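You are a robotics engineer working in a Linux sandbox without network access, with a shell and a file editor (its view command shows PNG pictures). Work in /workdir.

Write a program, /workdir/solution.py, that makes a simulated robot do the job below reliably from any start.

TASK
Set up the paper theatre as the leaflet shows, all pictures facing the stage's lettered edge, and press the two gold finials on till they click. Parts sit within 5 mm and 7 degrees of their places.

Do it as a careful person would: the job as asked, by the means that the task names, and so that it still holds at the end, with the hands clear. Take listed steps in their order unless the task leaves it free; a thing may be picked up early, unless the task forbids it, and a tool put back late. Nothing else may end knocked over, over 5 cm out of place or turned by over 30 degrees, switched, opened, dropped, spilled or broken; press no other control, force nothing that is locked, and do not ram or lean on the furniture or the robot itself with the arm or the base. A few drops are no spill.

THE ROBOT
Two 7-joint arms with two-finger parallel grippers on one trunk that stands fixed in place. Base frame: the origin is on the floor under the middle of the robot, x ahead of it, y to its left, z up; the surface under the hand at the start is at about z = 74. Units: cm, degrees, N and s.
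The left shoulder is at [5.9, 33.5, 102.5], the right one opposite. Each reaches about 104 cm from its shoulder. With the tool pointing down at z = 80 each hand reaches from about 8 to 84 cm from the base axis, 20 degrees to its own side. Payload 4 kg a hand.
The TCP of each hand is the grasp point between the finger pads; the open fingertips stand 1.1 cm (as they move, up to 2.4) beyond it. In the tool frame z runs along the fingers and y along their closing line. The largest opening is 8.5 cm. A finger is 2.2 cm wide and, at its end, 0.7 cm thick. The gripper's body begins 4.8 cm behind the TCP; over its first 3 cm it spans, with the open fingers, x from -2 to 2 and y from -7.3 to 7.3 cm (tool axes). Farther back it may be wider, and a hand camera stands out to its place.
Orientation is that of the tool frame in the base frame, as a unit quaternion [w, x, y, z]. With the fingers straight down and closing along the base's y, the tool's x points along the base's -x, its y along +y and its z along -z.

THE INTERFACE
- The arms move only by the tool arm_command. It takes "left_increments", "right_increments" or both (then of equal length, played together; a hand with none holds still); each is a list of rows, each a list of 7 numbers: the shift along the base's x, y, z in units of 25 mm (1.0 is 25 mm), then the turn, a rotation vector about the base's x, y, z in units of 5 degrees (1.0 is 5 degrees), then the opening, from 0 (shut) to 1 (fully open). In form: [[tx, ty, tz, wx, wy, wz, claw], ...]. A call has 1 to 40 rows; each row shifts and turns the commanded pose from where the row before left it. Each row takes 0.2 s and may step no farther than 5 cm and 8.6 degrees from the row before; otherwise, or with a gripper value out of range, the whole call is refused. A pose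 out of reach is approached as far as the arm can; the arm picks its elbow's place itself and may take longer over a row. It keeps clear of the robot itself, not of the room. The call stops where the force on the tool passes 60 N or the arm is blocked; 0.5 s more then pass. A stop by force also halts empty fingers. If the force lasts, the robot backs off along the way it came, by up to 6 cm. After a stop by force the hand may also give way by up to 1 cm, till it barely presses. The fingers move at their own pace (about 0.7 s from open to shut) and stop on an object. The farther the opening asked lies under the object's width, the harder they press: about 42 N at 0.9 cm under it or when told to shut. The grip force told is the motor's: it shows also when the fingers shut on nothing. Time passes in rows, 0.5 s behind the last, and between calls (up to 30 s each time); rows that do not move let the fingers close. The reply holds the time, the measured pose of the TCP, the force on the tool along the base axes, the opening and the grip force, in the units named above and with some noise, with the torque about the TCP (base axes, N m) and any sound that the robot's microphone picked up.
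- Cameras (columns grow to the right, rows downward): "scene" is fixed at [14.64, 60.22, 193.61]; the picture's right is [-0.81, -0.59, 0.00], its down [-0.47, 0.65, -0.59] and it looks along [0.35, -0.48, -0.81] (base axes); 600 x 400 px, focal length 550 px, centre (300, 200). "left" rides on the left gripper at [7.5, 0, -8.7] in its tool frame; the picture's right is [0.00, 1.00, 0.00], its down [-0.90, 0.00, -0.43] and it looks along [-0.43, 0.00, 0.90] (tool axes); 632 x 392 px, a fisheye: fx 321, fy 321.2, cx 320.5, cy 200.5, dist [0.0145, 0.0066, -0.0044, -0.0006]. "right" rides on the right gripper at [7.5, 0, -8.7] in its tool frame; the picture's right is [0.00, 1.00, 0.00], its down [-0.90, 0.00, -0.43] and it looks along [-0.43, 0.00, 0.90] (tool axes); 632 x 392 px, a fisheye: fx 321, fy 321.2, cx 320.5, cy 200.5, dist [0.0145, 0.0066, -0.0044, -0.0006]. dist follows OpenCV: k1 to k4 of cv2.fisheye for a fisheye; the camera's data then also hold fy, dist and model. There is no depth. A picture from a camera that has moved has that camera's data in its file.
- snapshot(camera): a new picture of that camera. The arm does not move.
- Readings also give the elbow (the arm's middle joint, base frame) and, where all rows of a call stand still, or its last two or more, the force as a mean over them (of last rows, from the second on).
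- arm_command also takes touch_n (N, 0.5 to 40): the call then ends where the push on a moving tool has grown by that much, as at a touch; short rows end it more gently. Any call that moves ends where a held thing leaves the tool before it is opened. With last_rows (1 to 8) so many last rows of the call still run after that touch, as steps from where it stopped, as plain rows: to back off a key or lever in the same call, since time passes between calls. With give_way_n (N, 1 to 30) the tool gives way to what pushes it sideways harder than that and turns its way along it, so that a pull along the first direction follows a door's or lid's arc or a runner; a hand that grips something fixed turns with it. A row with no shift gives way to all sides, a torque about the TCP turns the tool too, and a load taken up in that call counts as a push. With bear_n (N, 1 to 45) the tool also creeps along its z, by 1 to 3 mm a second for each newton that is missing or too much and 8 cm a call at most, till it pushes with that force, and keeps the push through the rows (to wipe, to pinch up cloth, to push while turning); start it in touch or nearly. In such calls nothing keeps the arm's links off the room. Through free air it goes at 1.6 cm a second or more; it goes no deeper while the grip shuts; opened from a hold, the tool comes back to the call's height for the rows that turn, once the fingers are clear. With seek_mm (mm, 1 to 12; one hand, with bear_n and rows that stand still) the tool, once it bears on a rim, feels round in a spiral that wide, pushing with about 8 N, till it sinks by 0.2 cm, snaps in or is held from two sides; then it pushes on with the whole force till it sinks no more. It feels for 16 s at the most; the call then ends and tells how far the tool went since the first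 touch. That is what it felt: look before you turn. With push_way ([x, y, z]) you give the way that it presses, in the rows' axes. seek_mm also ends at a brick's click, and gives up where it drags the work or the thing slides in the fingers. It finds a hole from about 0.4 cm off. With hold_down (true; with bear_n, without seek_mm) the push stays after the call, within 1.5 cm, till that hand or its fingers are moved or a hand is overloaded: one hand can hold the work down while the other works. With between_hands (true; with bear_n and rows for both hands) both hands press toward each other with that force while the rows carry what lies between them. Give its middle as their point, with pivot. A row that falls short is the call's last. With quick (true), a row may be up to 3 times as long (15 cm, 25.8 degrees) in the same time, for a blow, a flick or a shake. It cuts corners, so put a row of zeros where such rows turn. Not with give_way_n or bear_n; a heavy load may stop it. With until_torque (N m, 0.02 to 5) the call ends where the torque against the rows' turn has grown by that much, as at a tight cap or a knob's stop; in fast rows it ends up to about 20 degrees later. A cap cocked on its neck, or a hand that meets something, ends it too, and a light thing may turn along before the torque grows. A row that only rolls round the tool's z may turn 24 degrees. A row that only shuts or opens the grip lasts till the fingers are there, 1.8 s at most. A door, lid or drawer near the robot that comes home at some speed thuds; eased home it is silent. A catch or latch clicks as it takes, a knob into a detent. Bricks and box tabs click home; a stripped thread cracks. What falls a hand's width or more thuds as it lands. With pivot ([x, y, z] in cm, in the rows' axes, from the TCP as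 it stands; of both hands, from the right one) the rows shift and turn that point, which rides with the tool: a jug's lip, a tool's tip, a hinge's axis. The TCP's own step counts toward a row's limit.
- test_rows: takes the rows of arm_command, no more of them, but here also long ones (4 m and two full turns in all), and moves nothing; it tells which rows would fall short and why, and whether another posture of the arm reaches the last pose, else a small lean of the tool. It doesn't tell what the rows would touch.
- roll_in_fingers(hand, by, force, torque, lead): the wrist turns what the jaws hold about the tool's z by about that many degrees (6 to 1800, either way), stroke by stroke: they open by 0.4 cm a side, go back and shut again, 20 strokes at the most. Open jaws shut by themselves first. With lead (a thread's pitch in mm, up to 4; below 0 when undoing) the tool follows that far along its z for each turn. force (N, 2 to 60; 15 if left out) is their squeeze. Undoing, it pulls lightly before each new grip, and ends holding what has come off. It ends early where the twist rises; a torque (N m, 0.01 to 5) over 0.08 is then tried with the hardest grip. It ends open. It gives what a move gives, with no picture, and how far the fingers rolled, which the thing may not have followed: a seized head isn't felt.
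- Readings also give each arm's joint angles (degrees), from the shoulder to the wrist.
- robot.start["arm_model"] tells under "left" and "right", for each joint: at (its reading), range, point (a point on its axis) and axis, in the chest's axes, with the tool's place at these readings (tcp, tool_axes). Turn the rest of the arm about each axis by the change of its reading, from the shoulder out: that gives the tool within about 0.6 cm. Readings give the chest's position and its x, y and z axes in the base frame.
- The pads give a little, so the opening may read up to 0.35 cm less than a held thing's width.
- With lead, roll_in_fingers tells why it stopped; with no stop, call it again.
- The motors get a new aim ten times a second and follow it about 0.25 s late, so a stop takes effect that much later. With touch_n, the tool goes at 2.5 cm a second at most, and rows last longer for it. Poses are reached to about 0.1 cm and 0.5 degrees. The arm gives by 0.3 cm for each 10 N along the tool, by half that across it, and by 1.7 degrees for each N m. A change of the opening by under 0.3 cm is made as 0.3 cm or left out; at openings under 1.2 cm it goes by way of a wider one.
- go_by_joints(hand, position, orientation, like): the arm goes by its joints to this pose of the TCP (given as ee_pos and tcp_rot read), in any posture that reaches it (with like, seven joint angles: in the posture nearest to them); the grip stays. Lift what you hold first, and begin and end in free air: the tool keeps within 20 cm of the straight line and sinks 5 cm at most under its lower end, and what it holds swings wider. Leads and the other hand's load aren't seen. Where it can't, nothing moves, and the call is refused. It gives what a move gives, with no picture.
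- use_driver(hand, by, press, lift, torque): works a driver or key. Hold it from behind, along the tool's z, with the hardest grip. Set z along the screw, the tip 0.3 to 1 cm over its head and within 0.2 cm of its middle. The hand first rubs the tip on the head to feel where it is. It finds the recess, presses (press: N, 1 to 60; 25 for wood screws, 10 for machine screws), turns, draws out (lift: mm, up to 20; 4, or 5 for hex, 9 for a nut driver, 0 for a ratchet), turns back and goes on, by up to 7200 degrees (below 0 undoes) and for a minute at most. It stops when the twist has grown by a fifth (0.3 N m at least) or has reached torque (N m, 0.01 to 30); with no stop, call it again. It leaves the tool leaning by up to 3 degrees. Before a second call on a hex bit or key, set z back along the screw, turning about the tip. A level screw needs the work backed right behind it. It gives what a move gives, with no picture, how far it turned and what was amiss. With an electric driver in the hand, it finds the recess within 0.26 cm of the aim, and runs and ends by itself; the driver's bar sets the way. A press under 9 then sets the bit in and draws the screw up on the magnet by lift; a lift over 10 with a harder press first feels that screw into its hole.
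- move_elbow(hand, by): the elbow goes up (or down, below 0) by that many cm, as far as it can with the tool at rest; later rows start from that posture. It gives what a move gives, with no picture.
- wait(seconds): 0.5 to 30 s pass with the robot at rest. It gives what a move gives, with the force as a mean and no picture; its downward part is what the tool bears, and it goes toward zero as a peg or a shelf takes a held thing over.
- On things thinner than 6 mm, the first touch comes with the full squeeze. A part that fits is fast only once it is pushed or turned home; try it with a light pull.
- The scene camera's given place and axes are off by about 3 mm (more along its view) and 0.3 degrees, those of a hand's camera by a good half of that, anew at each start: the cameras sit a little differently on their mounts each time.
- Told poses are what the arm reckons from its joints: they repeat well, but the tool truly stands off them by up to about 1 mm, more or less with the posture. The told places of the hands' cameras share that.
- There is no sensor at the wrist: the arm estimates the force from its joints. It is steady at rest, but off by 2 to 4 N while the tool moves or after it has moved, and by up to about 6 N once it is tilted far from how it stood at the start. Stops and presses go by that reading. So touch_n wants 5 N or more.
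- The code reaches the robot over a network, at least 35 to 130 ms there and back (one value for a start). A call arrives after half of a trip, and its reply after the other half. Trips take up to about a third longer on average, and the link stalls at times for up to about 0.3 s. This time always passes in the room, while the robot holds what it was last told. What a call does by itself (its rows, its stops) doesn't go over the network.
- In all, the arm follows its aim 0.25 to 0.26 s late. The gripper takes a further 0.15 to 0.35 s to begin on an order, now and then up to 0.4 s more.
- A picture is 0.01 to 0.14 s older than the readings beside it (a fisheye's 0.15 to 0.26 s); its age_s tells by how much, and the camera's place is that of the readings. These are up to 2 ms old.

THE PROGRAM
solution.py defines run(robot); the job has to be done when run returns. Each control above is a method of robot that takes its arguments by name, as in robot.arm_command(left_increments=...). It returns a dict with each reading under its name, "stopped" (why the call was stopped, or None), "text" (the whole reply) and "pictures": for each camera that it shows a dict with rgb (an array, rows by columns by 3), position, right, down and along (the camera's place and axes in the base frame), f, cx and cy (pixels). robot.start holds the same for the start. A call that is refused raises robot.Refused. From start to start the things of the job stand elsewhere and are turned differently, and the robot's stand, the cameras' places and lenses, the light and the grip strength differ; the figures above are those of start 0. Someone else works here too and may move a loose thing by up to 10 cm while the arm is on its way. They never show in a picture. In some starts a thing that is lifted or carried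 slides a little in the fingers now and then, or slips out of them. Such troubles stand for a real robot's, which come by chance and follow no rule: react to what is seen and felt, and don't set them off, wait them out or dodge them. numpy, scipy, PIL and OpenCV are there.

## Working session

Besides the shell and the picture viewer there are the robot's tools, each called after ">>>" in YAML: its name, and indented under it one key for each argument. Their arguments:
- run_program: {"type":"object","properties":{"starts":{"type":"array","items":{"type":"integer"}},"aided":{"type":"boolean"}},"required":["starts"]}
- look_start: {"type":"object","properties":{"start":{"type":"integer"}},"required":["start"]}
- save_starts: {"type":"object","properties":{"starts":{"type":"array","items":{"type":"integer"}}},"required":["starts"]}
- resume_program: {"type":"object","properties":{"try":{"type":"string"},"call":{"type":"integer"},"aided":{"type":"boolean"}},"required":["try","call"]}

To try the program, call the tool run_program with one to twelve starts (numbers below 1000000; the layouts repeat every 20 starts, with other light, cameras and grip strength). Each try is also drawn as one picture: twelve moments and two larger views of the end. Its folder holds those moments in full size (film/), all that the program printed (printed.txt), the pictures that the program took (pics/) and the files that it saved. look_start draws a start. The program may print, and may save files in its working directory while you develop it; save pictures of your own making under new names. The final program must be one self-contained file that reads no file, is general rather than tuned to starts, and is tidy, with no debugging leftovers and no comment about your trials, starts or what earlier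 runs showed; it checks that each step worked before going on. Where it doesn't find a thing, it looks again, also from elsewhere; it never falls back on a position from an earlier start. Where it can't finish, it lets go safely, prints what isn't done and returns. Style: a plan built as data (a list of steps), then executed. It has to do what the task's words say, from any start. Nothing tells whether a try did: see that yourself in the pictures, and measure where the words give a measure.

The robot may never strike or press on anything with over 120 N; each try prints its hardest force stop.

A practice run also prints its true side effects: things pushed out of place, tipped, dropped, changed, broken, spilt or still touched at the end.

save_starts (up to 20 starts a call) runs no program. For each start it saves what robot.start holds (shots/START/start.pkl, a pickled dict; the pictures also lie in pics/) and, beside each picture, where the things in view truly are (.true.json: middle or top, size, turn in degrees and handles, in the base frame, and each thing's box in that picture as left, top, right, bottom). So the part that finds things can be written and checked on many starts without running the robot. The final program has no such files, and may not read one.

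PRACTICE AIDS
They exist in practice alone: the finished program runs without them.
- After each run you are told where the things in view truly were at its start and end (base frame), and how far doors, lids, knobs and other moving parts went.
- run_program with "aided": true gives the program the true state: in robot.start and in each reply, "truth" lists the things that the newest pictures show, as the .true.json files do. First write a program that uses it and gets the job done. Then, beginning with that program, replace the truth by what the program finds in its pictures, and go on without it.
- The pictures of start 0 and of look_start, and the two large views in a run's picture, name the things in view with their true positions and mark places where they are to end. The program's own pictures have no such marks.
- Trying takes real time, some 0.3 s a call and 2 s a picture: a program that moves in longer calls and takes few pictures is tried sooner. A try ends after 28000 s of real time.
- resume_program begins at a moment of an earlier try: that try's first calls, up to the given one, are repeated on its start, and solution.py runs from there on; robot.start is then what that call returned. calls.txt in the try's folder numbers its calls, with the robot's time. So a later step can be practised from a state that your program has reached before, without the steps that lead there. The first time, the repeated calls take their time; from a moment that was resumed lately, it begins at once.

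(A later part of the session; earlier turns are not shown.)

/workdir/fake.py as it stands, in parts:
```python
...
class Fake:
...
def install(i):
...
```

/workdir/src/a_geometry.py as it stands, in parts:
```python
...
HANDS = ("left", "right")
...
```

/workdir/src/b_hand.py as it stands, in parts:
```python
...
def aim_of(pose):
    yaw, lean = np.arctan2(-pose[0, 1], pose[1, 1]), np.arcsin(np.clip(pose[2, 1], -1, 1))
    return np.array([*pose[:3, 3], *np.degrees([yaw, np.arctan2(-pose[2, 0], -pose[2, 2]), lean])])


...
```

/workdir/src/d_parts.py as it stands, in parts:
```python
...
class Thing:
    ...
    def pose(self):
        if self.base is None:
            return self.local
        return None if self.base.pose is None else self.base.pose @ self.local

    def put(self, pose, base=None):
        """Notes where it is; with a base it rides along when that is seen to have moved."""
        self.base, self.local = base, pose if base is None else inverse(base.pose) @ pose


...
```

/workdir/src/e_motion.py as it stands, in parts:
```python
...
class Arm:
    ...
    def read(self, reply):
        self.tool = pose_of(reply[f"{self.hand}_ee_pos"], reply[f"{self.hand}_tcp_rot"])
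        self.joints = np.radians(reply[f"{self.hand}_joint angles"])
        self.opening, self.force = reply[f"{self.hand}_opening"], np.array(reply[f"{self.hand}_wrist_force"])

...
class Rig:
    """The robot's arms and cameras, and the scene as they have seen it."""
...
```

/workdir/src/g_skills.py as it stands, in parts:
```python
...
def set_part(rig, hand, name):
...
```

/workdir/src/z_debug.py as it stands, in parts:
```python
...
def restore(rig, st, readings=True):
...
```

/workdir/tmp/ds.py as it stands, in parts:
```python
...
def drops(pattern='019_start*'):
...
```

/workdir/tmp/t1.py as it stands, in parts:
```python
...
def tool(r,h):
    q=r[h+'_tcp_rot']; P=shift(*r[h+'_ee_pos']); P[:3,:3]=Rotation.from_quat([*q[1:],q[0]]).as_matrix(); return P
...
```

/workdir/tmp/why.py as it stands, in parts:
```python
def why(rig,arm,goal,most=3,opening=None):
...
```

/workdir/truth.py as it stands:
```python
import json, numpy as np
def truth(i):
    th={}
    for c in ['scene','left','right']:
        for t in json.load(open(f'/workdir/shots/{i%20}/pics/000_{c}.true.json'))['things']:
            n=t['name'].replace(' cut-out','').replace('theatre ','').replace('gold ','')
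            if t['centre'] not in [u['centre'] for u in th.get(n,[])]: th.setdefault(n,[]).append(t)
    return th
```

```bash
cd /workdir && cat lib.py fake.py both.sh tmp/ds.py && ls tmp/fallen* && cat src/b_hand.py | sed -n 60,168p
```

```text
"""Loads the sources for offline tests."""
import sys, glob, pickle, time
sys.path.insert(0,'/workdir')
from truth import truth
for f in sorted(glob.glob('/workdir/src/[a-h]_*.py')): exec(compile(open(f).read(),f,'exec'))
np.set_printoptions(precision=2,suppress=True,linewidth=200)
def load(f): return pickle.load(open(f,'rb'))
def draw(v,edges,im=None,k=2,col=(255,255,0)):
    if im is None: im=cv2.resize(np.ascontiguousarray(v.lens['rgb'][:,:,::-1]),None,fx=k,fy=k,interpolation=cv2.INTER_CUBIC)
    if edges is not None and len(edges.points):
        e=edges.only(v.sees(edges.points))
        for u in v.project(e.points): cv2.circle(im,(int((u[0]+.5)*k),int((u[1]+.5)*k)),1,col,-1)
    return im
def true_scene(scene,i):
    T=truth(i); st=T['stage'][0]; out={scene.stage:placed(*st['centre'][:2],77,st['yaw'])}
    for b,n,o in ((scene.boards[0],'toadstool',(4,-11)),(scene.boards[1],'snail',(-8.5,-8))):
        t=T[n][0]; out[b]=placed(*t['centre'][:2],75.6,t['yaw'])@shift(-o[0],-o[1])
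    return out
class Dummy:
    def __init__(s,i): s.start=load(f'/workdir/shots/{i}/start.pkl')
exec(open('/workdir/src/z_debug.py').read().split("def state_of")[1].split("class Spy")[0].join(["def state_of",""]))
_rigs={}
def snap(run,call):
    """(rig as it was, view, truth) of a saved snapshot"""
    if run not in _rigs:
        class D: start=load(f'/workdir/runs/{run}/first.pkl')
        _rigs[run]=Rig(D)
    rig=_rigs[run]; d=load(f'/workdir/runs/{run}/s{call:04d}.pkl'); restore(rig,d['state'])
    v=rig.view(d['picture'],rig.arms[d['camera']].mount if d['camera']!='scene' else np.zeros(6))
    return rig,v,d['truth']
def calls(run): return sorted(int(f[-8:-4]) for f in glob.glob(f'/workdir/runs/{run}/s[0-9]*.pkl'))
def ortho(v,c,half,s,up=UP,step=.5,g=.7):
    """picture around point c on the plane facing the eye"""
    from cam import grid,gamma
    d=unit(c-v.eye); ex=unit(np.cross(d,up)); ey=np.cross(ex,d)
    u,w=np.meshgrid(np.arange(-half[0],half[0],1/s),np.arange(half[1],-half[1],-1/s))
    px=v.project(c+u[...,None]*ex+w[...,None]*ey).astype(np.float32)
    im=gamma(cv2.remap(np.ascontiguousarray(v.lens['rgb'][:,:,::-1]),px[...,0],px[...,1],cv2.INTER_CUBIC),g)
    return grid(im,(-half[0],half[0]),(-half[1],half[1]),s,step) if step else im
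def sheet(ims,cols,f='/workdir/tmp/a.png'):
    h=max(i.shape[0] for i in ims); w=max(i.shape[1] for i in ims)
    ims=[cv2.copyMakeBorder(i,0,h-i.shape[0],0,w-i.shape[1],0) for i in ims]; ims+=[ims[0]*0]*(-len(ims)%cols)
    cv2.imwrite(f,np.vstack([np.hstack(ims[k:k+cols]) for k in range(0,len(ims),cols)]))
"""Offline planning test: a kinematic robot, truth instead of vision."""
import sys, glob, pickle, time, traceback
sys.path.insert(0,'/workdir')
from truth import truth
for f in sorted(glob.glob('/workdir/src/[a-h]_*.py')): exec(compile(open(f).read(),f,'exec'))
np.set_printoptions(precision=1,suppress=True,linewidth=200)
WALLS={4:-57,11:-57.5,14:-59,17:-60,3:-61,1:-62,13:-61,7:-61}
class Fake:
    class Refused(Exception): pass
    def __init__(s,i):
        s.start=pickle.load(open(f'/workdir/shots/{i}/start.pkl','rb')); s.r={k:v for k,v in s.start.items() if k not in('pictures',)}
        s.ch={h:Chain(s.start['arm_model'][h],pose_from_axes(s.start['chest position'],s.start['chest axes'])) for h in HANDS}
        s.P={h:pose_of(s.r[h+'_ee_pos'],s.r[h+'_tcp_rot']) for h in HANDS}; s.q={h:np.radians(s.r[h+'_joint angles']) for h in HANDS}
        s.t=0; s.thick=0.3; s.snaps=0
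    def arm_command(s,**kw):
        for h in HANDS:
            rows=kw.get(h+'_increments')
            if rows is None: continue
            assert 1<=len(rows)<=40
            for r in (rows[:1] if len(rows)>20 and kw.get('touch_n',0)>20 else rows):
                r=np.array(r); assert norm(r[:3])<=2 and norm(r[3:6])*5<=8.6 and 0<=r[6]<=1
                P=nudge([0,0,0,*r[3:6]*5])@s.P[h]; P[:3,3]=s.P[h][:3,3]+r[:3]*2.5; s.P[h]=P
                q,_=s.ch[h].follow(s.q[h],P)
                if q is None: print('   !! IK fail',h,aim_of(P))
                else: s.q[h]=q
                s.t+=max(.2,norm(r[:3]) if 'touch_n' in kw else 0)
            if abs(rows[-1][6]*8.5-s.r[h+'_opening'])>.5 and len(rows)==1: s.t+=.8
            s.r[h+'_ee_pos']=list(s.P[h][:3,3]); s.r[h+'_tcp_rot']=list(np.roll(Rotation.from_matrix(s.P[h][:3,:3]).as_quat(),1))
            s.r[h+'_joint angles']=list(np.degrees(s.q[h])); s.r[h+'_opening']=max(rows[-1][6]*8.5,s.thick)
        s.t+=.6; return dict(s.r,stopped='touch' if kw.get('touch_n',0)>20 else None,heard='snap' if kw.get('touch_n',0)>20 else None)
    def move_elbow(s,hand,by):
        c=s.ch[hand]; q=s.q[hand]; z0=c.forward(q)[1][3,2]
        for _ in range(200):
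            tool,pl,ax=c.forward(q)
            if pl[3,2]>=z0+by: break
            J=np.concatenate([np.cross(ax,(tool[:3,3]-pl)/100),ax],1).T; n=np.linalg.svd(J)[2][-1]
            n=n*np.sign(c.forward(q+n*.01)[1][3,2]-pl[3,2]); q2=c.follow(q+n*.03,s.P[hand])[0]
            if c.room(q2)<1: break
            q=q2
        s.q[hand]=q; s.r[hand+'_joint angles']=list(np.degrees(q)); s.t+=2; s.elb=getattr(s,'elb',0)+1; return dict(s.r)
    def snapshot(s,camera): s.snaps+=1; return {'pictures':{camera:s.start['pictures'][camera]}}
def true_scene(scene,i):
    T=truth(i); st=T['stage'][0]; out={scene.stage:placed(*st['centre'][:2],77,st['yaw'])}
    for b,n,o in ((scene.boards[0],'toadstool',(4,-11)),(scene.boards[1],'snail',(-8.5,-8))):
        t=T[n][0]; out[b]=placed(*t['centre'][:2],75.6,t['yaw'])@shift(-o[0],-o[1])
    return out
_room,_fit=find_room,fit_pose
def install(i):
    G=globals()
    G['find_slabs']=lambda scene,views:true_scene(scene,i)
    def fr(scene,views):
        G['fit_pose']=_fit; _room(scene,views); G['fit_pose']=lambda e,pose,*a,**k:Fit(pose,100,100)
        scene.wall=WALLS.get(i,-63)+.5
        if scene.leaflet.pose is None: print('no leaflet')
    G['find_room']=fr
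    G['fit_pose']=lambda e,pose,*a,**k:Fit(pose,100,100)
    FIN=[]
    for t in truth(i)['finial']:
        b=np.radians(t['yaw']); FIN.append(shift(*t['centre'][:2],(75.6 if t['centre'][2]>76 else 74)+(1.5 if t['tilt']==0 else 1.09))@turn(2,np.random.RandomState(i+len(FIN)+SEED).uniform(0,360))@turn(1,t['tilt']))
    done=set()
    def spot(rig,views):
        for n,p in zip(FINIALS,FIN):
            if n not in done: done.add(n); rig.scene.parts[n].put(p)
    G['spot_finials']=spot
    G['measure_finial']=lambda rig,part,views,m: part.pose if part.pose is not None else rig.arms['right'].tool@rig.arms['right'].carried
    G['log']=lambda *a:None
    G['fit_mount']=lambda e,pose,v,m:(m,Fit(pose,100,100))
_shut=pick_up
def pick_up(rig,arm,part,hold):
    rig.robot.thick=part.thickness; _shut(rig,arm,part,hold); rig.robot.info=f"take {aim_of(hold.take)} grip z{hold.grip[2,3]:.1f} spare {arm.chain.spare(hold.take):.1f} room {rig.obstacles(arm).clearance(hold.take,part.thickness+PLAY):.2f}"
_let=let_go
def let_go(rig,arm,base):
    rig.robot.info+=f" | put {aim_of(arm.tool)} spare {arm.chain.spare(arm.tool):.1f} room {rig.obstacles(arm).clearance(arm.tool,arm.load.thickness+PLAY):.2f} J {np.degrees(arm.joints).round()}"; rig.robot.thick=.3; _let(rig,arm,base)
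_lay=set_down
def set_down(rig,arm):
    rig.robot.lays=getattr(rig.robot,'lays',0)+1; p=arm.load; a=aim_of(arm.tool); t0=np.degrees(np.arccos(np.clip((arm.tool@arm.carried)[2,2],-1,1))); _lay(rig,arm)
    t1=np.degrees(np.arccos(np.clip(p.pose[2,2],-1,1))); print("   lay",a,t0.round(),"->",aim_of(arm.tool),t1.round(),'J',np.degrees(arm.joints).round())
    b=np.degrees(np.arctan2(p.pose[1,2],p.pose[0,2]))
    p.put(shift(*p.pose[:2,3],75.5) if t1<25 else shift(*p.pose[:2,3],75.09)@turn(2,b+np.random.uniform(-15,15))@turn(1,95))
measure_peg=lambda part,view,place:place
Finial.in_fingers=Post.in_fingers=lambda s,v,p:p
import os
SEED=int(os.environ.get('SEED',0)); FIRST=int(os.environ.get('FIRST',0))
def trial(i,verbose):
    install(i); R=Fake(i); rig=Rig(R); t0=time.time(); bad=[]
    for k,(action,*a) in enumerate(PLAN):
        if 2<k<FIRST:
            if len(a)>1: p=rig.scene.parts[a[1]]; p.put(rig.scene.place_of(p),rig.scene.stage)
            continue
        t=time.time(); R.info=''
        try: action(rig,*a)
        except Trouble as e:
            bad.append(f'{a}: {e}'); print('   TROUBLE',a,e,R.info)
            if len(a)>1:
                rig.arms[a[0]].load=None; p=rig.scene.parts[a[1]]; p.put(rig.scene.place_of(p),rig.scene.stage); R.thick=.3
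        if verbose: print(f'{R.t:5.0f} cpu {time.time()-t:4.1f}',action.__name__[:4],*a,R.info)
    print(f'start {i}: robot {R.t:.0f} s, cpu {time.time()-t0:.0f} s, snaps {R.snaps} elbows {getattr(R,"elb",0)} lays {getattr(R,"lays",0)}',bad,flush=True)
if __name__=='__main__':
    for i in sys.argv[2:]: trial(int(i),sys.argv[1]=='v')
#!/bin/bash
# both.sh v|q : fake planning on all 20 layouts, two processes
cd /workdir; export OMP_NUM_THREADS=1
python3 fake.py $1 0 1 2 3 4 5 6 7 8 9 > tmp/o1.txt 2>&1 &
python3 fake.py $1 10 11 12 13 14 15 16 17 18 19 > tmp/o2.txt 2>&1; wait; cat tmp/o1.txt tmp/o2.txt
exec(open('/workdir/lib.py').read())
import re,ast
def drops(pattern='019_start*'):
    out=[]
    for f in sorted(glob.glob(f'/workdir/runs/{pattern}/log.txt')):
        run=f.split('/')[-2]
        for l in open(f):
            if ' DROP ' in l:
                name,rng,spot,tr=[x.strip() for x in l.split(' DROP ')[1].split('|')]
                a,b=map(int,rng.split()); spot=np.array(spot.split(),float); tr=ast.literal_eval(tr)
                cs=[c for c in calls(run) if a<c<=b]
                out.append((run,name,cs,spot,tr))
    return out
def true_centre(run,name,cs,spot,tr):
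    if 'post' not in name: return tr[0]
    first=load(f'/workdir/runs/{run}/s{cs[0]:04d}.pkl')
    return min(tr,key=lambda t:norm(np.array(t[1][:2])-spot)+(t[3]<5)*8)
tmp/fallen0.pkl
tmp/fallen1.pkl
tmp/fallen12.pkl
tmp/fallen14.pkl
tmp/fallen15.pkl
tmp/fallen17.pkl
tmp/fallen18.pkl
tmp/fallen19.pkl
tmp/fallen2.pkl
tmp/fallen20.pkl
tmp/fallen21.pkl
tmp/fallen22.pkl
tmp/fallen23.pkl
tmp/fallen24.pkl
tmp/fallen25.pkl
tmp/fallen26.pkl
tmp/fallen27.pkl
tmp/fallen28.pkl
tmp/fallen3.pkl
tmp/fallen30.pkl
tmp/fallen32.pkl
tmp/fallen33.pkl
tmp/fallen34.pkl
tmp/fallen35.pkl
tmp/fallen36.pkl
tmp/fallen37.pkl
tmp/fallen38.pkl
tmp/fallen39.pkl
tmp/fallen4.pkl
tmp/fallen40.pkl
tmp/fallen41.pkl
tmp/fallen42.pkl
tmp/fallen5.pkl
tmp/fallen6.pkl
tmp/fallen7.pkl
tmp/fallen8.pkl
tmp/fallen9.pkl
                                   (0, 9.5, -5, 5, -21, -14))
        self.boxes = self.fingers + self.body
        self.points = self.boxes.outline(2.5)

    @classmethod
    def at(cls, opening):
        opening = round(float(np.clip(opening, 0, 8.5)), 1)
        if opening not in cls.known:
            cls.known[opening] = cls(opening)
        return cls.known[opening]


class Chain:
    """An arm's joints. It follows a tool pose with the least joint motion, as the robot does."""

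    def __init__(self, model, chest):
        self.zero, self.limits = np.radians(model["at"]), np.radians(model["range"])
        self.limits[5, 0] = np.radians(6)       # a straight wrist would swing the elbow out
        self.points, self.axes = apply(chest, model["point"]), unit(np.array(model["axis"]) @ chest[:3, :3].T)
        self.tool = chest @ pose_from_axes(model["tcp"], model["tool_axes"])
        self.cross = np.array([np.cross(np.eye(3), axis) for axis in self.axes])
        self.shoulder, self.roll_sense = self.points[1], -np.sign(self.axes[6] @ self.tool[:3, 2])
        self.wrist = apply(inverse(self.tool), self.points[5])
        self.upper, self.lower = norm(self.points[3] - self.points[1]), norm(self.points[5] - self.points[3])
        self.length = self.upper + self.lower

    def forward(self, joints):
        """The tool's pose, and each joint's place and axis."""
        angles = (joints - self.zero)[:, None, None]
        moves = np.tile(np.eye(4), (7, 1, 1))
        moves[:, :3, :3] += np.sin(angles) * self.cross + (1 - np.cos(angles)) * self.cross @ self.cross
        moves[:, :3, 3] = self.points - (moves[:, :3, :3] @ self.points[..., None])[..., 0]
        for index in range(1, 7):
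            moves[index] = moves[index - 1] @ moves[index]
        places = (moves[:, :3, :3] @ self.points[..., None])[..., 0] + moves[:, :3, 3]
        return moves[6] @ self.tool, places, (moves[:, :3, :3] @ self.axes[..., None])[..., 0]

    def spare(self, pose):
        """How much farther the arm could stretch at this tool pose."""
        return self.length - norm(apply(pose, self.wrist) - self.shoulder)

    def ease(self, pose):
        """About how many degrees elbow and wrist would have left at this tool pose, with the elbow up."""
        stretch = apply(pose, self.wrist) - self.shoulder
        span, line = min(norm(stretch), self.length - 1e-3), unit(stretch)
        side = unit(np.cross(UP, line))
        along = (span ** 2 + self.upper ** 2 - self.lower ** 2) / (2 * span)
        elbow = along * line + np.sqrt(max(self.upper ** 2 - along ** 2, 0)) * np.cross(line, side)
        forearm, way = unit(stretch - elbow), pose[:3, 2]
        joints = np.array([np.arccos(unit(elbow) @ forearm), np.arctan2(way @ side, way @ np.cross(side, forearm)),
                           np.arccos(way @ forearm)])
        return np.degrees(min((self.limits[3:6, 1] - np.abs(joints)).min(), joints[2] - self.limits[5, 0]))

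    def drawn_in(self, pose, spare):
        """The pose, leant by up to 8 degrees and then moved toward the shoulder till the arm has so much to spare."""
        for _ in range(2):
            excess, stretch = spare - self.spare(pose), apply(inverse(pose), self.shoulder) - self.wrist
            if excess <= 0:
                return pose
            axis = np.cross(self.wrist, unit(stretch))
            pose = pose @ nudge((0, 0, 0, *unit(axis) * min(4, np.degrees(excess / norm(axis)))))
        stretch = apply(pose, self.wrist) - self.shoulder
        excess = norm(stretch[:2]) - np.sqrt(max((self.length - spare) ** 2 - stretch[2] ** 2, 0))
        return shift(*(-max(excess, 0) * unit(stretch[:2]))) @ pose

    @staticmethod
    def jacobian(tool, places, axes):
        arms = (tool[:3, 3] - places) / 100
        return np.concatenate([axes[:, [1, 2, 0]] * arms[:, [2, 0, 1]] - axes[:, [2, 0, 1]] * arms[:, [1, 2, 0]], axes], 1).T

    def follow(self, joints, pose):
        """The joints after a short move to this pose (None if it isn't reached) and the joints' places."""
        for _ in range(12):
            tool, places, axes = self.forward(joints)
            error = np.concatenate([(pose[:3, 3] - tool[:3, 3]) / 100, np.radians(rotvec(pose @ inverse(tool)))])
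            if np.abs(error).max() < 8e-4:
                return joints, places
            jacobian = self.jacobian(tool, places, axes)
            change = jacobian.T @ np.linalg.solve(jacobian @ jacobian.T + 2e-5 * np.eye(6), error)
            joints = joints + change * min(1.0, 0.15 / np.abs(change).max())
        return None, places

    def sag(self, joints):
        """How much higher the elbow could stand with the tool at rest."""
        shoulder, elbow, wrist = self.forward(joints)[1][1::2]
        line = unit(wrist - shoulder)
        out = elbow - shoulder - (elbow - shoulder) @ line * line
        return norm(out) * norm(line[:2]) - out[2]

    def headroom(self, joints):
        """How much of that sag can be taken out before a joint comes near its end."""
        start, least = self.sag(joints), min(self.room(joints), 14)
        while True:
            idle = 0.02 * np.linalg.svd(self.jacobian(*self.forward(joints)))[2][-1]
            higher = min(joints + idle, joints - idle, key=self.sag)
            if self.sag(higher) < 0.7 or self.sag(higher) > self.sag(joints) - 0.01 or self.room(higher) < least:
                return start - self.sag(joints)
            joints = higher

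    def room(self, joints):
        """How many degrees the joints have left, the elbow's stretch apart."""
        left = np.minimum(joints - self.limits[:, 0], self.limits[:, 1] - joints)
        left[3] = self.limits[3, 1] - joints[3] if joints[3] > self.limits[3, 0] else 0.0
        return np.degrees(left.min())


def along_links(places):
    """Points along the upper arm and the forearm."""
    return np.concatenate([np.linspace(places[1], places[3], 7)[2:-1], np.linspace(places[3], places[5], 6)])
```

```bash
cd /workdir && cat > tmp/t3.py <<'EOF'
"""rescue planning offline"""
import sys,os
sys.argv=sys.argv[:1]+['q']+sys.argv[1:]
ARGS=sys.argv[2:]
exec(open('/workdir/fake.py').read().split("if __name__")[0])
exec(open('/workdir/src/z_debug.py').read().split("def state_of")[1].split("class Spy")[0].join(["def state_of",""]))
def load(f): return pickle.load(open(f,'rb'))
print(load('/workdir/tmp/fallen0.pkl'))
EOF
python3 tmp/t3.py; grep -l fallen tmp/*.py
```

```text
[[ 0.5  0.   0.9 61.6]
 [ 0.9  0.  -0.5  6.5]
 [-0.   1.   0.  77.2]
 [ 0.   0.   0.   1. ]]
tmp/e.py
tmp/t.py
tmp/t3.py
```

```bash
cd /workdir && cat tmp/t.py | head -40
```

```text
exec(open('/workdir/tmp/ds.py').read())
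D=drops(); ims=[]
for k in map(int,sys.argv[1:]):
    run,name,cs,spot,tr=D[k]; t=true_centre(*D[k]); c=np.array(t[1])
    views=[snap(run,call)[1] for call in cs]; rig=snap(run,cs[-1])[0]; part=rig.scene.parts[name]
    patch=Patch(*(c[:2]+np.clip(spot-c[:2],-5,5))); t0=time.time()
    p=measure_fallen(rig,part,patch,views)
    mid=(part.points.max(0)+part.points.min(0))/2
    seen=[int(v.sees(c[None])[0]) for v in views]
    if p is None: print(k,name,f'{time.time()-t0:.0f}s NONE',seen,flush=True); continue
    f=fit_pose(part.all_edges,p,views,ADRIFT,screens=rig.scene.screens(part))
    print(k,name,f'{time.time()-t0:.0f}s',seen,f'{f.share:.2f} n{f.count} err {min(norm(apply(f.pose,mid)-x[1]) for x in tr):.2f} tilt {np.degrees(np.arccos(f.pose[2,2])):.0f}/{t[3]}',flush=True)
    pickle.dump(f.pose,open(f'/workdir/tmp/fallen{k}.pkl','wb'))
```

```bash
cd /workdir && cat > tmp/t3.py <<'EOF'
"""rescue planning offline"""
import sys,os,re,ast
ARGS=sys.argv[1:]
exec(open('/workdir/fake.py').read().split("if __name__")[0])
exec(open('/workdir/src/z_debug.py').read().split("def state_of")[1].split("class Spy")[0].join(["def state_of",""]))
def load(f): return pickle.load(open(f,'rb'))
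def calls(run): return sorted(int(f[-8:-4]) for f in glob.glob(f'/workdir/runs/{run}/s[0-9]*.pkl'))
exec(open('/workdir/tmp/ds.py').read().split("import re,ast")[1])
D=drops()
_seize=seize
def seize(rig,arm,part,hold):
    rig.robot.thick=hold.pinch or part.thickness; _seize(rig,arm,part,hold)
    print('     seize',arm.hand,aim_of(hold.take),'pinch',round(hold.pinch,1),'merit',round(hold.merit,1),'grip',aim_of(hold.grip))
pick_up=_shut
class F2(Fake):
    def arm_command(s,**kw):
        r=Fake.arm_command(s,**kw)
        for h in HANDS:
            if h+'_increments' in kw and kw[h+'_increments'][-1][6]*8.5>s.thick: pass
        return r
for k in map(int,ARGS):
    f=f'/workdir/tmp/fallen{k}.pkl'
    if not os.path.exists(f): continue
    run,name,cs,spot,tr=D[k]; i=int(run.split('start')[1])%20
    install(i); R=F2(i); R.start=load(f'/workdir/runs/{run}/first.pkl'); rig=Rig(R); st=load(f'/workdir/runs/{run}/s{cs[-1]:04d}.pkl')['state']; restore(rig,st)
    for h,a in rig.arms.items():
        R.P[h]=a.tool.copy(); R.q[h]=a.joints.copy(); R.r[h+'_opening']=a.opening; a.sent=a.tool
        R.r[h+'_ee_pos']=list(a.tool[:3,3]); R.r[h+'_tcp_rot']=list(np.roll(Rotation.from_matrix(a.tool[:3,:3]).as_quat(),1)); R.r[h+'_joint angles']=list(np.degrees(a.joints))
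    part=rig.scene.parts[name]; pose=load(f); part.put(None); part.lost_at=pose[:2,3]; R.info=''
    def find_fallen(rig,part): part.put(pose)
    print(k,run,name,pose[:3,3],'up',pose[:3,2],'front',-pose[:3,1],flush=True); t0=time.time()
    try:
        set_part(rig,'left',name); print(f'     OK robot {R.t:.0f} cpu {time.time()-t0:.0f}',flush=True)
    except Trouble as e: print(f'     TROUBLE {e} robot {R.t:.0f} cpu {time.time()-t0:.0f}',flush=True)
EOF
export OMP_NUM_THREADS=1; (timeout 550 python3 tmp/t3.py 0 1 2 3 4 5 > tmp/o1.txt 2>&1 &  timeout 550 python3 tmp/t3.py 6 7 8 9 12 14 > tmp/o2.txt 2>&1; wait; cat tmp/o1.txt tmp/o2.txt)
```

```text
0 019_start110 cottage [61.6  6.5 77.2] up [ 0.9 -0.5  0. ] front [-0. -0. -1.]
     seize left [ 65.9   4.3  79.5 -27.7   0.2  -2.2] pinch 5.4 merit 2.2 grip [ -0.    2.3   4.8 -90.   90.   -0. ]
     seize right [ 39.7  -1.   99.9 -15.   -0.    0. ] pinch 0 merit 6.8 grip [-0.   0.   7.7 -0.   0.   0. ]
     TROUBLE the left hand has no free way robot 37 cpu 5
1 019_start110 fir tree [66.9 15.5 75.8] up [-0.7 -0.7  0.1] front [-0.  -0.2 -1. ]
     seize left [63.5 12.1 78.8 48.2 -7.  -5.5] pinch 5.0 merit 2.4 grip [ -0.    2.4   5.2  90.  -90.   -0. ]
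     seize right [ 39.6  -1.  101.8 -15.   10.    0. ] pinch 0 merit 6.4 grip [-0.1  0.  10.  -0.  10.   0. ]
     TROUBLE the right hand has no free way robot 45 cpu 2
2 019_start110 apple tree [ 67.4 -22.4  75.9] up [-0.7  0.7 -0.1] front [ 0.  -0.2 -1. ]
     seize right [ 61.1 -15.8  76.8 104.5  -9.    0.7] pinch 6.3 merit 2.2 grip [  0.    2.1   8.9 -90.   90.   30. ]
     seize left [ 39.8   0.8 100.2  15.    0.   -0. ] pinch 0 merit 6.5 grip [  0.   -0.   12.1 180.    0.    0. ]
     TROUBLE the right hand has no free way robot 33 cpu 4
3 019_start110 tulip [55.4  9.7 74.1] up [-0.6  0.8  0. ] front [-0.  0. -1.]
     seize left [ 53.   12.8  76.6 127.9   0.4  -0. ] pinch 4.7 merit 2.1 grip [ -0.    2.4   4.  -90.   90.   -0. ]
     seize right [ 39.7  -1.1 100.2 165.   -0.   -0. ] pinch 0 merit 6.5 grip [  0.   -0.    7.2 180.    0.    0. ]
     TROUBLE the left hand has no free way robot 36 cpu 8
4 019_start110 sunflower [63.6 12.5 76.7] up [-0.8 -0.6  0.1] front [ 0.  -0.2 -1. ]
     seize left [  59.1    9.5   79.6 -142.6    5.2    7.4] pinch 4.9 merit 2.7 grip [ -0.    2.4   5.6 -90.   90.   -0. ]
     seize right [ 39.7  -1.1  98.5 -15.    0.    0. ] pinch 0 merit 6.9 grip [-0.   0.   7.1 -0.   0.   0. ]
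     TROUBLE the left hand has no free way robot 27 cpu 3
5 019_start110 toadstool [56.7 14.2 74.7] up [-0.2  0.5  0.8] front [-0.9 -0.4 -0. ]
     seize left [ 55.4  16.7  79.1 -63.9  33.3   0.2] pinch 0 merit 9.5 grip [-0.   0.   5.2 -0.   0.   0. ]
     TROUBLE the left hand has no free way robot 27 cpu 3
6 019_start110 first post [ 59.4 -22.8  76.3] up [0.3 1.  0.1] front [ 0.   0.1 -1. ]
     seize right [  61.1  -16.4   79.5 -105.2   -8.     0.1] pinch 1.4 merit 2.7 grip [  0.    2.2   7.   90.  -90.    0. ]
     seize left [ 39.5   0.7 105.4  35.   30.   -0. ] pinch 0 merit 5.7 grip [-0.3  0.  15.4 -0.  30.   0. ]
     TROUBLE the left hand has no free way robot 45 cpu 3
7 019_start110 second post [ 53.8 -32.3  76.2] up [-0.6  0.8  0. ] front [ 0.  0. -1.]
     seize right [ 49.7 -26.6  78.4 -54.5  -0.1   1.8] pinch 1.4 merit 2.1 grip [  0.    2.2   7.   90.  -90.    0. ]
     TROUBLE the second post can't be handed over robot 39 cpu 7
8 019_start110 arch [ 58.4 -38.2  76.4] up [ 0.1 -0.   1. ] front [-0.2  1.   0. ]
     seize right [  58.6  -38.2   80.4 -168.1    3.1   -0.7] pinch 0 merit 10.0 grip [-0.  0.  4. -0.  0.  0.]
     TROUBLE the right hand has no free way robot 21 cpu 1
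9 019_start111 cottage [68.9 21.1 74.2] up [ 1. -0.  0.] front [-0.  0.  1.]
     TROUBLE no hand finds a grip on the fallen cottage robot 5 cpu 0
12 019_start111 tulip [60.8 27.  75.7] up [ 1.  -0.1  0. ] front [-0.  0.  1.]
     seize left [67.5 26.7 78.3 -3.3  0.8 -2.4] pinch 3.9 merit 2.1 grip [-0.  -2.5  6.8 90.  90.   0. ]
     seize right [ 38.6  -0.9  98.9 165.  -30.    0. ] pinch 0 merit 4.9 grip [-0.  0.  9. -0.  0.  0.]
     TROUBLE the left hand has no free way robot 45 cpu 198
14 019_start111 first post [ 63.9 -21.9  76.2] up [-0.5  0.9  0.1] front [-0.2  0.1 -1. ]
     seize right [ 61.  -15.9  79.3 -61.4  -7.6  -7.4] pinch 1.4 merit 2.7 grip [  0.    2.2   7.   90.  -90.    0. ]
     seize left [ 39.8   1.  105.5  75.  -15.   -0. ] pinch 0 merit 6.4 grip [  0.2   0.   15.5  -0.  -15.    0. ]
     OK robot 58 cpu 3
```

```bash
cd /workdir && sed -i "s/print(f'     TROUBLE {e} robot/print('    ',[f.name for f in traceback.extract_tb(e.__traceback__)][1:],{h:aim_of(a.tool) for h,a in rig.arms.items()}); print(f'     TROUBLE {e} robot/" tmp/t3.py; export OMP_NUM_THREADS=1; (timeout 550 python3 tmp/t3.py 0 1 2 3  > tmp/o1.txt 2>&1 &  timeout 550 python3 tmp/t3.py 4 5 6 8 > tmp/o2.txt 2>&1; wait; cat tmp/o1.txt tmp/o2.txt | grep -v seize); cat tmp/why.py
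```

```text
0 019_start110 cottage [61.6  6.5 77.2] up [ 0.9 -0.5  0. ] front [-0. -0. -1.]
     ['set_part', 'hand_over', 'rest', 'go'] {'left': array([  41.8,    6.8,   97. , -105. ,   90. ,   -0. ]), 'right': array([ 39.7,  -1. ,  99.9, -15. ,  -0. ,   0. ])}
     TROUBLE the left hand has no free way robot 37 cpu 5
1 019_start110 fir tree [66.9 15.5 75.8] up [-0.7 -0.7  0.1] front [-0.  -0.2 -1. ]
     ['set_part', 'insert', 'bring_over', 'go'] {'left': array([ 40.,  40., 105.,  60.,  -0.,   0.]), 'right': array([  36.,  -10.,  101., -180.,   10.,    0.])}
     TROUBLE the right hand has no free way robot 45 cpu 3
2 019_start110 apple tree [ 67.4 -22.4  75.9] up [-0.7  0.7 -0.1] front [ 0.  -0.2 -1. ]
     ['set_part', 'hand_over', 'rest', 'go'] {'left': array([ 39.8,   0.8, 100.2,  15. ,   0. ,  -0. ]), 'right': array([ 41.8,  -6.8,  97. , 105. ,  90. ,  30. ])}
     TROUBLE the right hand has no free way robot 33 cpu 5
3 019_start110 tulip [55.4  9.7 74.1] up [-0.6  0.8  0. ] front [-0.  0. -1.]
     ['set_part', 'hand_over', 'rest', 'go'] {'left': array([  41.8,    6.8,   97. , -105. ,   90. ,    0. ]), 'right': array([ 39.7,  -1.1, 100.2, 165. ,  -0. ,  -0. ])}
     TROUBLE the left hand has no free way robot 36 cpu 10
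4 019_start110 sunflower [63.6 12.5 76.7] up [-0.8 -0.6  0.1] front [ 0.  -0.2 -1. ]
     ['set_part', 'hand_over', 'rest', 'go'] {'left': array([  41.8,    6.8,   97. , -105. ,   90. ,    0. ]), 'right': array([ 39.7,  -1.1,  98.5, -15. ,   0. ,   0. ])}
     TROUBLE the left hand has no free way robot 27 cpu 4
5 019_start110 toadstool [56.7 14.2 74.7] up [-0.2  0.5  0.8] front [-0.9 -0.4 -0. ]
     ['set_part', 'insert', 'bring_over', 'go'] {'left': array([ 36.,  10., 101.,   0.,   0.,   0.]), 'right': array([ 39., -36., 105., -60.,  -0.,  -0.])}
     TROUBLE the left hand has no free way robot 27 cpu 4
6 019_start110 first post [ 59.4 -22.8  76.3] up [0.3 1.  0.1] front [ 0.   0.1 -1. ]
     ['set_part', 'insert', 'bring_over', 'go'] {'left': array([ 36.,  10., 101.,   0.,  30.,   0.]), 'right': array([ 39., -36., 105., -60.,  -0.,   0.])}
     TROUBLE the left hand has no free way robot 45 cpu 3
8 019_start110 arch [ 58.4 -38.2  76.4] up [ 0.1 -0.   1. ] front [-0.2  1.   0. ]
     ['set_part', 'insert', 'bring_over', 'go'] {'left': array([ 40.,  40., 105.,  60.,  -0.,  -0.]), 'right': array([  36.,  -10.,  101., -180.,    0.,   -0.])}
     TROUBLE the right hand has no free way robot 21 cpu 2
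def why(rig,arm,goal,most=3,opening=None):
    c=arm.chain; ob=rig.obstacles(arm); op=opening or arm.opening; lp=arm.load_points()
    print('from',aim_of(arm.tool),'J',np.degrees(arm.joints).round(),'clear',round(ob.clearance(arm.tool,op,lp),2),'link',round(ob.link_room(c.forward(arm.joints)[1]),1),'to',aim_of(goal),'clear',round(ob.clearance(goal,op,lp),2),'spare',round(c.spare(goal),1))
    first,last=aim_of(arm.tool),aim_of(goal); near=wrap(last[3]-first[3])
    for spin in (near,near-np.copysign(360,near)):
      last[3]=first[3]+spin
      for upright in (False,True):
        n=0
        for corners in ways(first,last,upright):
            poses=clear_poses(c,corners,lambda p:ob.clearance(p,op,lp),min(TIGHT,ob.clearance(arm.tool,op,lp)-.05))
            if poses is None: continue
            q=arm.joints; worst=[99,99,0]
            for p in poses:
                b=q; q,pl=c.follow(q,p)
                if q is None: break
                worst=[min(worst[0],c.room(q)),min(worst[1],ob.link_room(pl)),max(worst[2],np.degrees(abs(q[4]-b[4])))]
            print('  spin',round(spin),upright,len(corners),corners[1][2].round(),'room,link,roll',np.round(worst),None if q is None else np.degrees(q).round()); n+=1
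            if n==most: break
```

```bash
cd /workdir && python3 - <<'EOF'
s=open('tmp/t3.py').read()
s=s.replace("D=drops()","""D=drops()
exec(open('/workdir/tmp/why.py').read())
_go=Rig.go
def go(self,arm,*goals):
    try: return _go(self,arm,*goals)
    except Trouble:
        if os.environ.get('WHY'):
            print('goals',len(goals))
            for g in goals[:1]: why(self,arm,g,2)
        raise
Rig.go=go
""")
open('tmp/t3.py','w').write(s)
EOF
export OMP_NUM_THREADS=1 WHY=1; (timeout 550 python3 tmp/t3.py 0 1 2  > tmp/o1.txt 2>&1 &  timeout 550 python3 tmp/t3.py 5 6 8 > tmp/o2.txt 2>&1; wait; cat tmp/o1.txt tmp/o2.txt | grep -v seize)
```

```text
0 019_start110 cottage [61.6  6.5 77.2] up [ 0.9 -0.5  0. ] front [-0. -0. -1.]
goals 1
from [  41.8    6.8   97.  -105.    90.    -0. ] J [-12.  55. -11. 107. -67.  88. -20.] clear 2.0 link 9.6 to [ 40.  40. 105.  60.   0.   0.] clear 2.0 spare 25.3
  spin 165 False 6 104.0 room,link,roll [-22.   5.  14.] [-132.  -23.  -93.   98.  -24.   81. -197.]
  spin 165 False 6 107.0 room,link,roll [-23.   4.  10.] [-132.  -24.  -93.   98.  -24.   82. -197.]
  spin -195 False 2 105.0 room,link,roll [-5.  5.  7.] [-39.   8. -31.  99.   4.  75. 127.]
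  spin -195 False 6 99.0 room,link,roll [-6.  5.  7.] [-40.   8. -32.  99.   4.  75. 127.]
     ['set_part', 'hand_over', 'rest', 'go', 'go'] {'left': array([  41.8,    6.8,   97. , -105. ,   90. ,   -0. ]), 'right': array([ 39.7,  -1. ,  99.9, -15. ,  -0. ,   0. ])}
     TROUBLE the left hand has no free way robot 37 cpu 7
1 019_start110 fir tree [66.9 15.5 75.8] up [-0.7 -0.7  0.1] front [-0.  -0.2 -1. ]
goals 0
     ['set_part', 'insert', 'bring_over', 'go', 'go'] {'left': array([ 40.,  40., 105.,  60.,  -0.,   0.]), 'right': array([  36.,  -10.,  101., -180.,   10.,    0.])}
     TROUBLE the right hand has no free way robot 45 cpu 3
2 019_start110 apple tree [ 67.4 -22.4  75.9] up [-0.7  0.7 -0.1] front [ 0.  -0.2 -1. ]
goals 1
from [ 41.8  -6.8  97.  105.   90.   30. ] J [  5.  55.  14. 108. -75. 106. -44.] clear 2.0 link 5.8 to [ 39. -36. 105. -60.   0.   0.] clear 2.0 spare 26.2
  spin -165 False 2 105.0 room,link,roll [-63.   9.  20.] [ -33.    5.  -30.  101.    3.   74. -238.]
  spin -165 False 6 99.0 room,link,roll [-63.   6.  19.] [ -33.    5.  -31.  101.    3.   74. -238.]
  spin 195 False 6 113.0 room,link,roll [-31.  -0.  11.] [-16.   4. -12. 101.   1.  74. 124.]
  spin 195 False 6 117.0 room,link,roll [-38.   2.  13.] [-20.   5. -16. 101.   1.  74. 124.]
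     ['set_part', 'hand_over', 'rest', 'go', 'go'] {'left': array([ 39.8,   0.8, 100.2,  15. ,   0. ,  -0. ]), 'right': array([ 41.8,  -6.8,  97. , 105. ,  90. ,  30. ])}
     TROUBLE the right hand has no free way robot 33 cpu 7
5 019_start110 toadstool [56.7 14.2 74.7] up [-0.2  0.5  0.8] front [-0.9 -0.4 -0. ]
goals 0
     ['set_part', 'insert', 'bring_over', 'go', 'go'] {'left': array([ 36.,  10., 101.,   0.,   0.,   0.]), 'right': array([ 39., -36., 105., -60.,  -0.,  -0.])}
     TROUBLE the left hand has no free way robot 27 cpu 4
6 019_start110 first post [ 59.4 -22.8  76.3] up [0.3 1.  0.1] front [ 0.   0.1 -1. ]
goals 0
     ['set_part', 'insert', 'bring_over', 'go', 'go'] {'left': array([ 36.,  10., 101.,   0.,  30.,   0.]), 'right': array([ 39., -36., 105., -60.,  -0.,   0.])}
     TROUBLE the left hand has no free way robot 45 cpu 3
8 019_start110 arch [ 58.4 -38.2  76.4] up [ 0.1 -0.   1. ] front [-0.2  1.   0. ]
goals 0
     ['set_part', 'insert', 'bring_over', 'go', 'go'] {'left': array([ 40.,  40., 105.,  60.,  -0.,  -0.]), 'right': array([  36.,  -10.,  101., -180.,    0.,   -0.])}
     TROUBLE the right hand has no free way robot 21 cpu 2
```

```bash
cd /workdir && ls runs/015_start104/step1[45]* runs/015_start106/step1[45]*; grep -n "STEP 15" -A 14 runs/015_start104/log.txt | cut -c1-170 | head -40; grep -n "STEP 15" -A 16 runs/015_start106/log.txt | cut -c1-170 | head -24
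```

```text
runs/015_start104/step14_c0317.pkl
runs/015_start104/step15_c0325.pkl
runs/015_start104/step15_c0334.pkl
runs/015_start104/step15_c0369.pkl
runs/015_start104/step15_c0373.pkl
runs/015_start106/step14_c0192.pkl
runs/015_start106/step15_c0200.pkl
runs/015_start106/step15_c0213.pkl
470:[325   699] STEP 15 set_part right arch cpu 91
471-[326   700] arm_ r 1  [76.36  1.9  96.53 71.04 39.83  0.03] F [ 2.1 -0.7  2.2] M [-0.14  0.33  0.3 ] op 1.52 0.0  
472-[326   700] TROUBLE the right hand finds no grip for the arch
473-[327   739] arm_ r 40  [ 54.63 -16.67 103.44 -31.91   0.24   0.42] F [ 0.6 -0.4  0.3] M [ 0.12  0.06 -0.14] op 1.52 0.1  
474-[328   741] arm_ r 8  [ 51.89 -19.02 104.18   0.34   4.81  -0.01] F [1.5 0.5 2.4] M [-0.02  0.45 -0.06] op 1.52 0.1  
475-[329   742] arm_ r 1  [ 51.89 -19.02 104.18   0.34   4.81  -0.01] F [1.6 0.4 2.3] M [ 0.    0.47 -0.06] op 8.53 0.1  
476-[330   745] arm_ l 10  [ 51.98  17.01 103.94   0.01   5.04   0.11] F [-1.3 -1.4  2.2] M [ 0.18  0.   -0.09] op 1.49 0.0  
477-[331   747] arm_ l 1  [ 51.98  16.99 103.95  -0.     5.04   0.  ] F [-1.5 -1.5  2.2] M [ 0.19 -0.03 -0.09] op 8.53 0.0  
478-[332   747] snapshot left
479-[333   747] snapshot right
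480-[334   747] snapshot scene
481-[334   747] fit gold_balls slab share 1.00 n 28 moved [ 0.01 -0.24  0.03] [0. 0. 0.] at [ 61.81 -22.64  76.72] 0.0 
482-[334   747] fit gold_balls slab share 0.75 n 21 moved [ 0.02 -0.08 -0.04] [0. 0. 0.] at [ 61.82 -22.48  76.65] 0.0 
483-[334   747] fit gold_balls slab share 0.77 n 17 moved [-0.21 -0.09  0.  ] [0. 0. 0.] at [ 51.99 -40.09  76.69] 0.0 
484:[334   747] STEP 15 set_part right arch cpu 159
485-[335   753] arm_ l 10  [ 39.95  40.04 104.95  60.    -0.21  -0.14] F [-0.8 -2.6  2.7] M [ 0.37 -0.06 -0.06] op 8.53 0.0  
486-[336   755] arm_ r 1  [ 51.89 -19.01 104.19   0.34   4.81  -0.01] F [ 0.6 -0.7  1.2] M [ 0.08  0.08 -0.04] op 1.55 0.1  
487-[337   781] arm_ r 11  [ 60.07 -34.59  87.17 -69.89  20.19   0.06] F [ 2.5 -0.8  3.3] M [ 0.36  0.52 -0.31] op 1.55 0.0  
488-[338   781] snapshot right
489-[338   781] fit track slab share 0.89 n 239 moved [-0.08 -0.    0.  ] [ 0.    0.   -0.01] at [ 56.07 -28.44  75.6 ] -100.1 
490-[338   781] fit measure arch share 0.97 n 226 moved [ 0.01  0.04 -0.01] [0.46 0.   0.15] at [ 54.6  -36.65  76.79] 170.1 [(338, [54.7, -36.6, 79.1], 170.0, 0)]
491-[339   816] arm_ r 40  [ 54.29 -36.28  88.16  16.55  -0.02  -0.11] F [ 1.4 -0.6  2. ] M [-0.05  0.31 -0.04] op 1.55 0.0  
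492-[340   819] arm_ r 11  [ 53.7  -36.48  88.18  -9.94  30.05  -0.3 ] F [ 2.2 -1.2  2.4] M [ 0.25  0.44 -0.25] op 1.55 0.1  
493-[341   819] snapshot right
494-[341   819] fit check_unmoved slab share 0.98 n 117 moved [0.01 0.   0.  ] [0. 0. 0.] at [ 56.07 -28.46  75.6 ] -100.1 
495-[342   823] arm_ r 4 {'touch_n': 12} [ 53.64 -36.48  81.15  -9.94  30.05  -0.3 ] F [ 1.  -1.   5.2] M [ 0.24  0.47 -0.12] op 1.55 0.0  
496-[343   824] arm_ r 1  [ 53.64 -36.48  81.15  -9.94  30.05  -0.3 ] F [ 1.1 -1.1  5.2] M [ 0.23  0.41 -0.01] op 0.28 38.6  
497-[344   825] arm_ r 3  [ 53.64 -36.48  83.2   -9.94  30.05  -0.3 ] F [2.6 0.9 0.1] M [-0.05  0.24 -0.31] op 0.28 38.8  
498-[345   838] arm_ r 40  [  60.4    -6.26  107.23 -144.73    0.26   -0.32] F [ 2.4 -0.8  2.2] M [0.12 0.34 0.01] op 0.28 39.1  
--
531:[369   896] STEP 15 set_part right arch cpu 224
532-[370   902] arm_ l 10  [ 39.99  39.98 105.06  59.75  -0.21  -0.14] F [-1.8 -1.1  1.9] M [0.35 0.01 0.03] op 8.53 0.0  
533-[370   902] TROUBLE the right hand has no free way
534-[371   908] arm_ l 10  [ 51.95  17.   103.99  -0.1    5.04   0.23] F [-2.6 -0.7  2.4] M [ 0.07 -0.17  0.09] op 8.53 0.0  
535-[372   908] snapshot left
536-[373   908] snapshot scene
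537-[373   908] fit gold_balls slab share 1.00 n 28 moved [ 0.06 -0.18  0.03] [0. 0. 0.] at [ 61.86 -22.58  76.72] 0.0 
538:[373   908] STEP 15 set_part right arch cpu 231
539-[374   914] arm_ l 10  [ 40.01  39.99 105.03  59.75  -0.21  -0.14] F [-0.5 -2.7  1.4] M [ 0.4  -0.03 -0.05] op 8.53 0.1  
540-[374   914] TROUBLE the right hand has no free way
293:[200   409] STEP 15 set_part right arch cpu 41
294-[201   410] arm_ r 1  [ 58.64 -23.03  90.57 165.07 -20.09  -0.08] F [ 0.1  1.4 -0.2] M [-0.16  0.08  0.09] op 1.47 0.1  
295-[202   422] arm_ r 13  [  58.89  -39.14   87.1  -120.51   19.75   -0.27] F [-0.1  0.9 -0.7] M [-0.25  0.34 -0.1 ] op 1.47 0.0  
296-[203   422] snapshot right
297-[203   422] fit track slab share 0.94 n 251 moved [-0.01  0.03  0.  ] [ 0.    0.   -0.26] at [ 63.95 -33.84  75.6 ] -90.8 
298-[203   422] fit measure arch share 0.96 n 223 moved [-0.01  0.01 -0.  ] [ 0.21  0.   -0.07] at [ 63.85 -42.15  76.8 ] 179.2 [(203, [63.7, -42.1, 79.1], 179.0, 0)]
299-[204   434] arm_ r 11  [ 64.43 -42.11  85.23 179.    20.17   0.29] F [-0.7  0.3  0.3] M [-0.16  0.06 -0.07] op 1.47 0.0  
300-[205   434] snapshot right
301-[205   434] fit check_unmoved slab share 0.95 n 86 moved [0.03 0.1  0.  ] [0. 0. 0.] at [ 64.05 -33.87  75.6 ] -90.8 
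302-[206   436] arm_ r 4 {'touch_n': 12} [ 64.5  -42.11  81.28 179.    20.17   0.29] F [-0.1  1.3  0.8] M [-0.26  0.1   0.04] op 1.47 0.1  
303-[207   438] arm_ r 1  [ 64.5  -42.12  81.3  179.    20.17   0.29] F [0.3 1.  1. ] M [-0.28  0.18  0.02] op 0.29 18.5  
304-[208   439] arm_ r 3  [ 64.46 -42.14  83.33 179.    20.17   0.29] F [-0.4  0.3 -1.9] M [-0.3   0.21 -0.26] op 0.29 18.8  
305-[208   439] TROUBLE the right hand has no free way
306-[209   444] arm_ r 18  [ 38.98 -36.   104.99 -60.    -0.1   -0.06] F [ 0.6 -0.5 -2.2] M [ 0.11  0.19 -0.04] op 0.29 19.1  
307-[210   446] arm_ l 10  [ 51.95  17.   104.03   0.23   5.04  -0.01] F [ 0.3  0.9 -1.1] M [-0.07  0.06 -0.08] op 1.47 0.1  
308-[211   448] arm_ l 1  [ 51.95  17.01 104.04   0.22   5.04  -0.12] F [ 0.5  0.8 -1.3] M [-0.07  0.09 -0.07] op 8.47 0.3  
309-[212   448] snapshot left
--
312:[213   448] STEP 15 set_part right arch cpu 61
313-[214   453] arm_ l 10  [ 39.96  39.99 105.06  60.26  -0.21  -0.14] F [ 0.1  0.2 -1.9] M [ 0.09 -0.05 -0.14] op 8.47 0.1  
314-[215   460] arm_ r 31  [66.99 -0.38 99.36 95.34 20.3  -0.05] F [0.  0.6 0.1] M [-0.26  0.11  0.05] op 0.29 18.6  
315-[216   460] snapshot right
316-[216   460] fit track slab share 0.68 n 668 moved [-0.04 -0.12  0.  ] [ 0.    0.   -0.32] at [59.35 -0.38 77.  ] 94.7 
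317-[217   462] arm_ r 4  [67.09 -0.42 98.67 94.85 20.22 -0.04] F [ 0.6  0.5 -0.4] M [-0.27  0.11  0.13] op 0.29 19.4  
```

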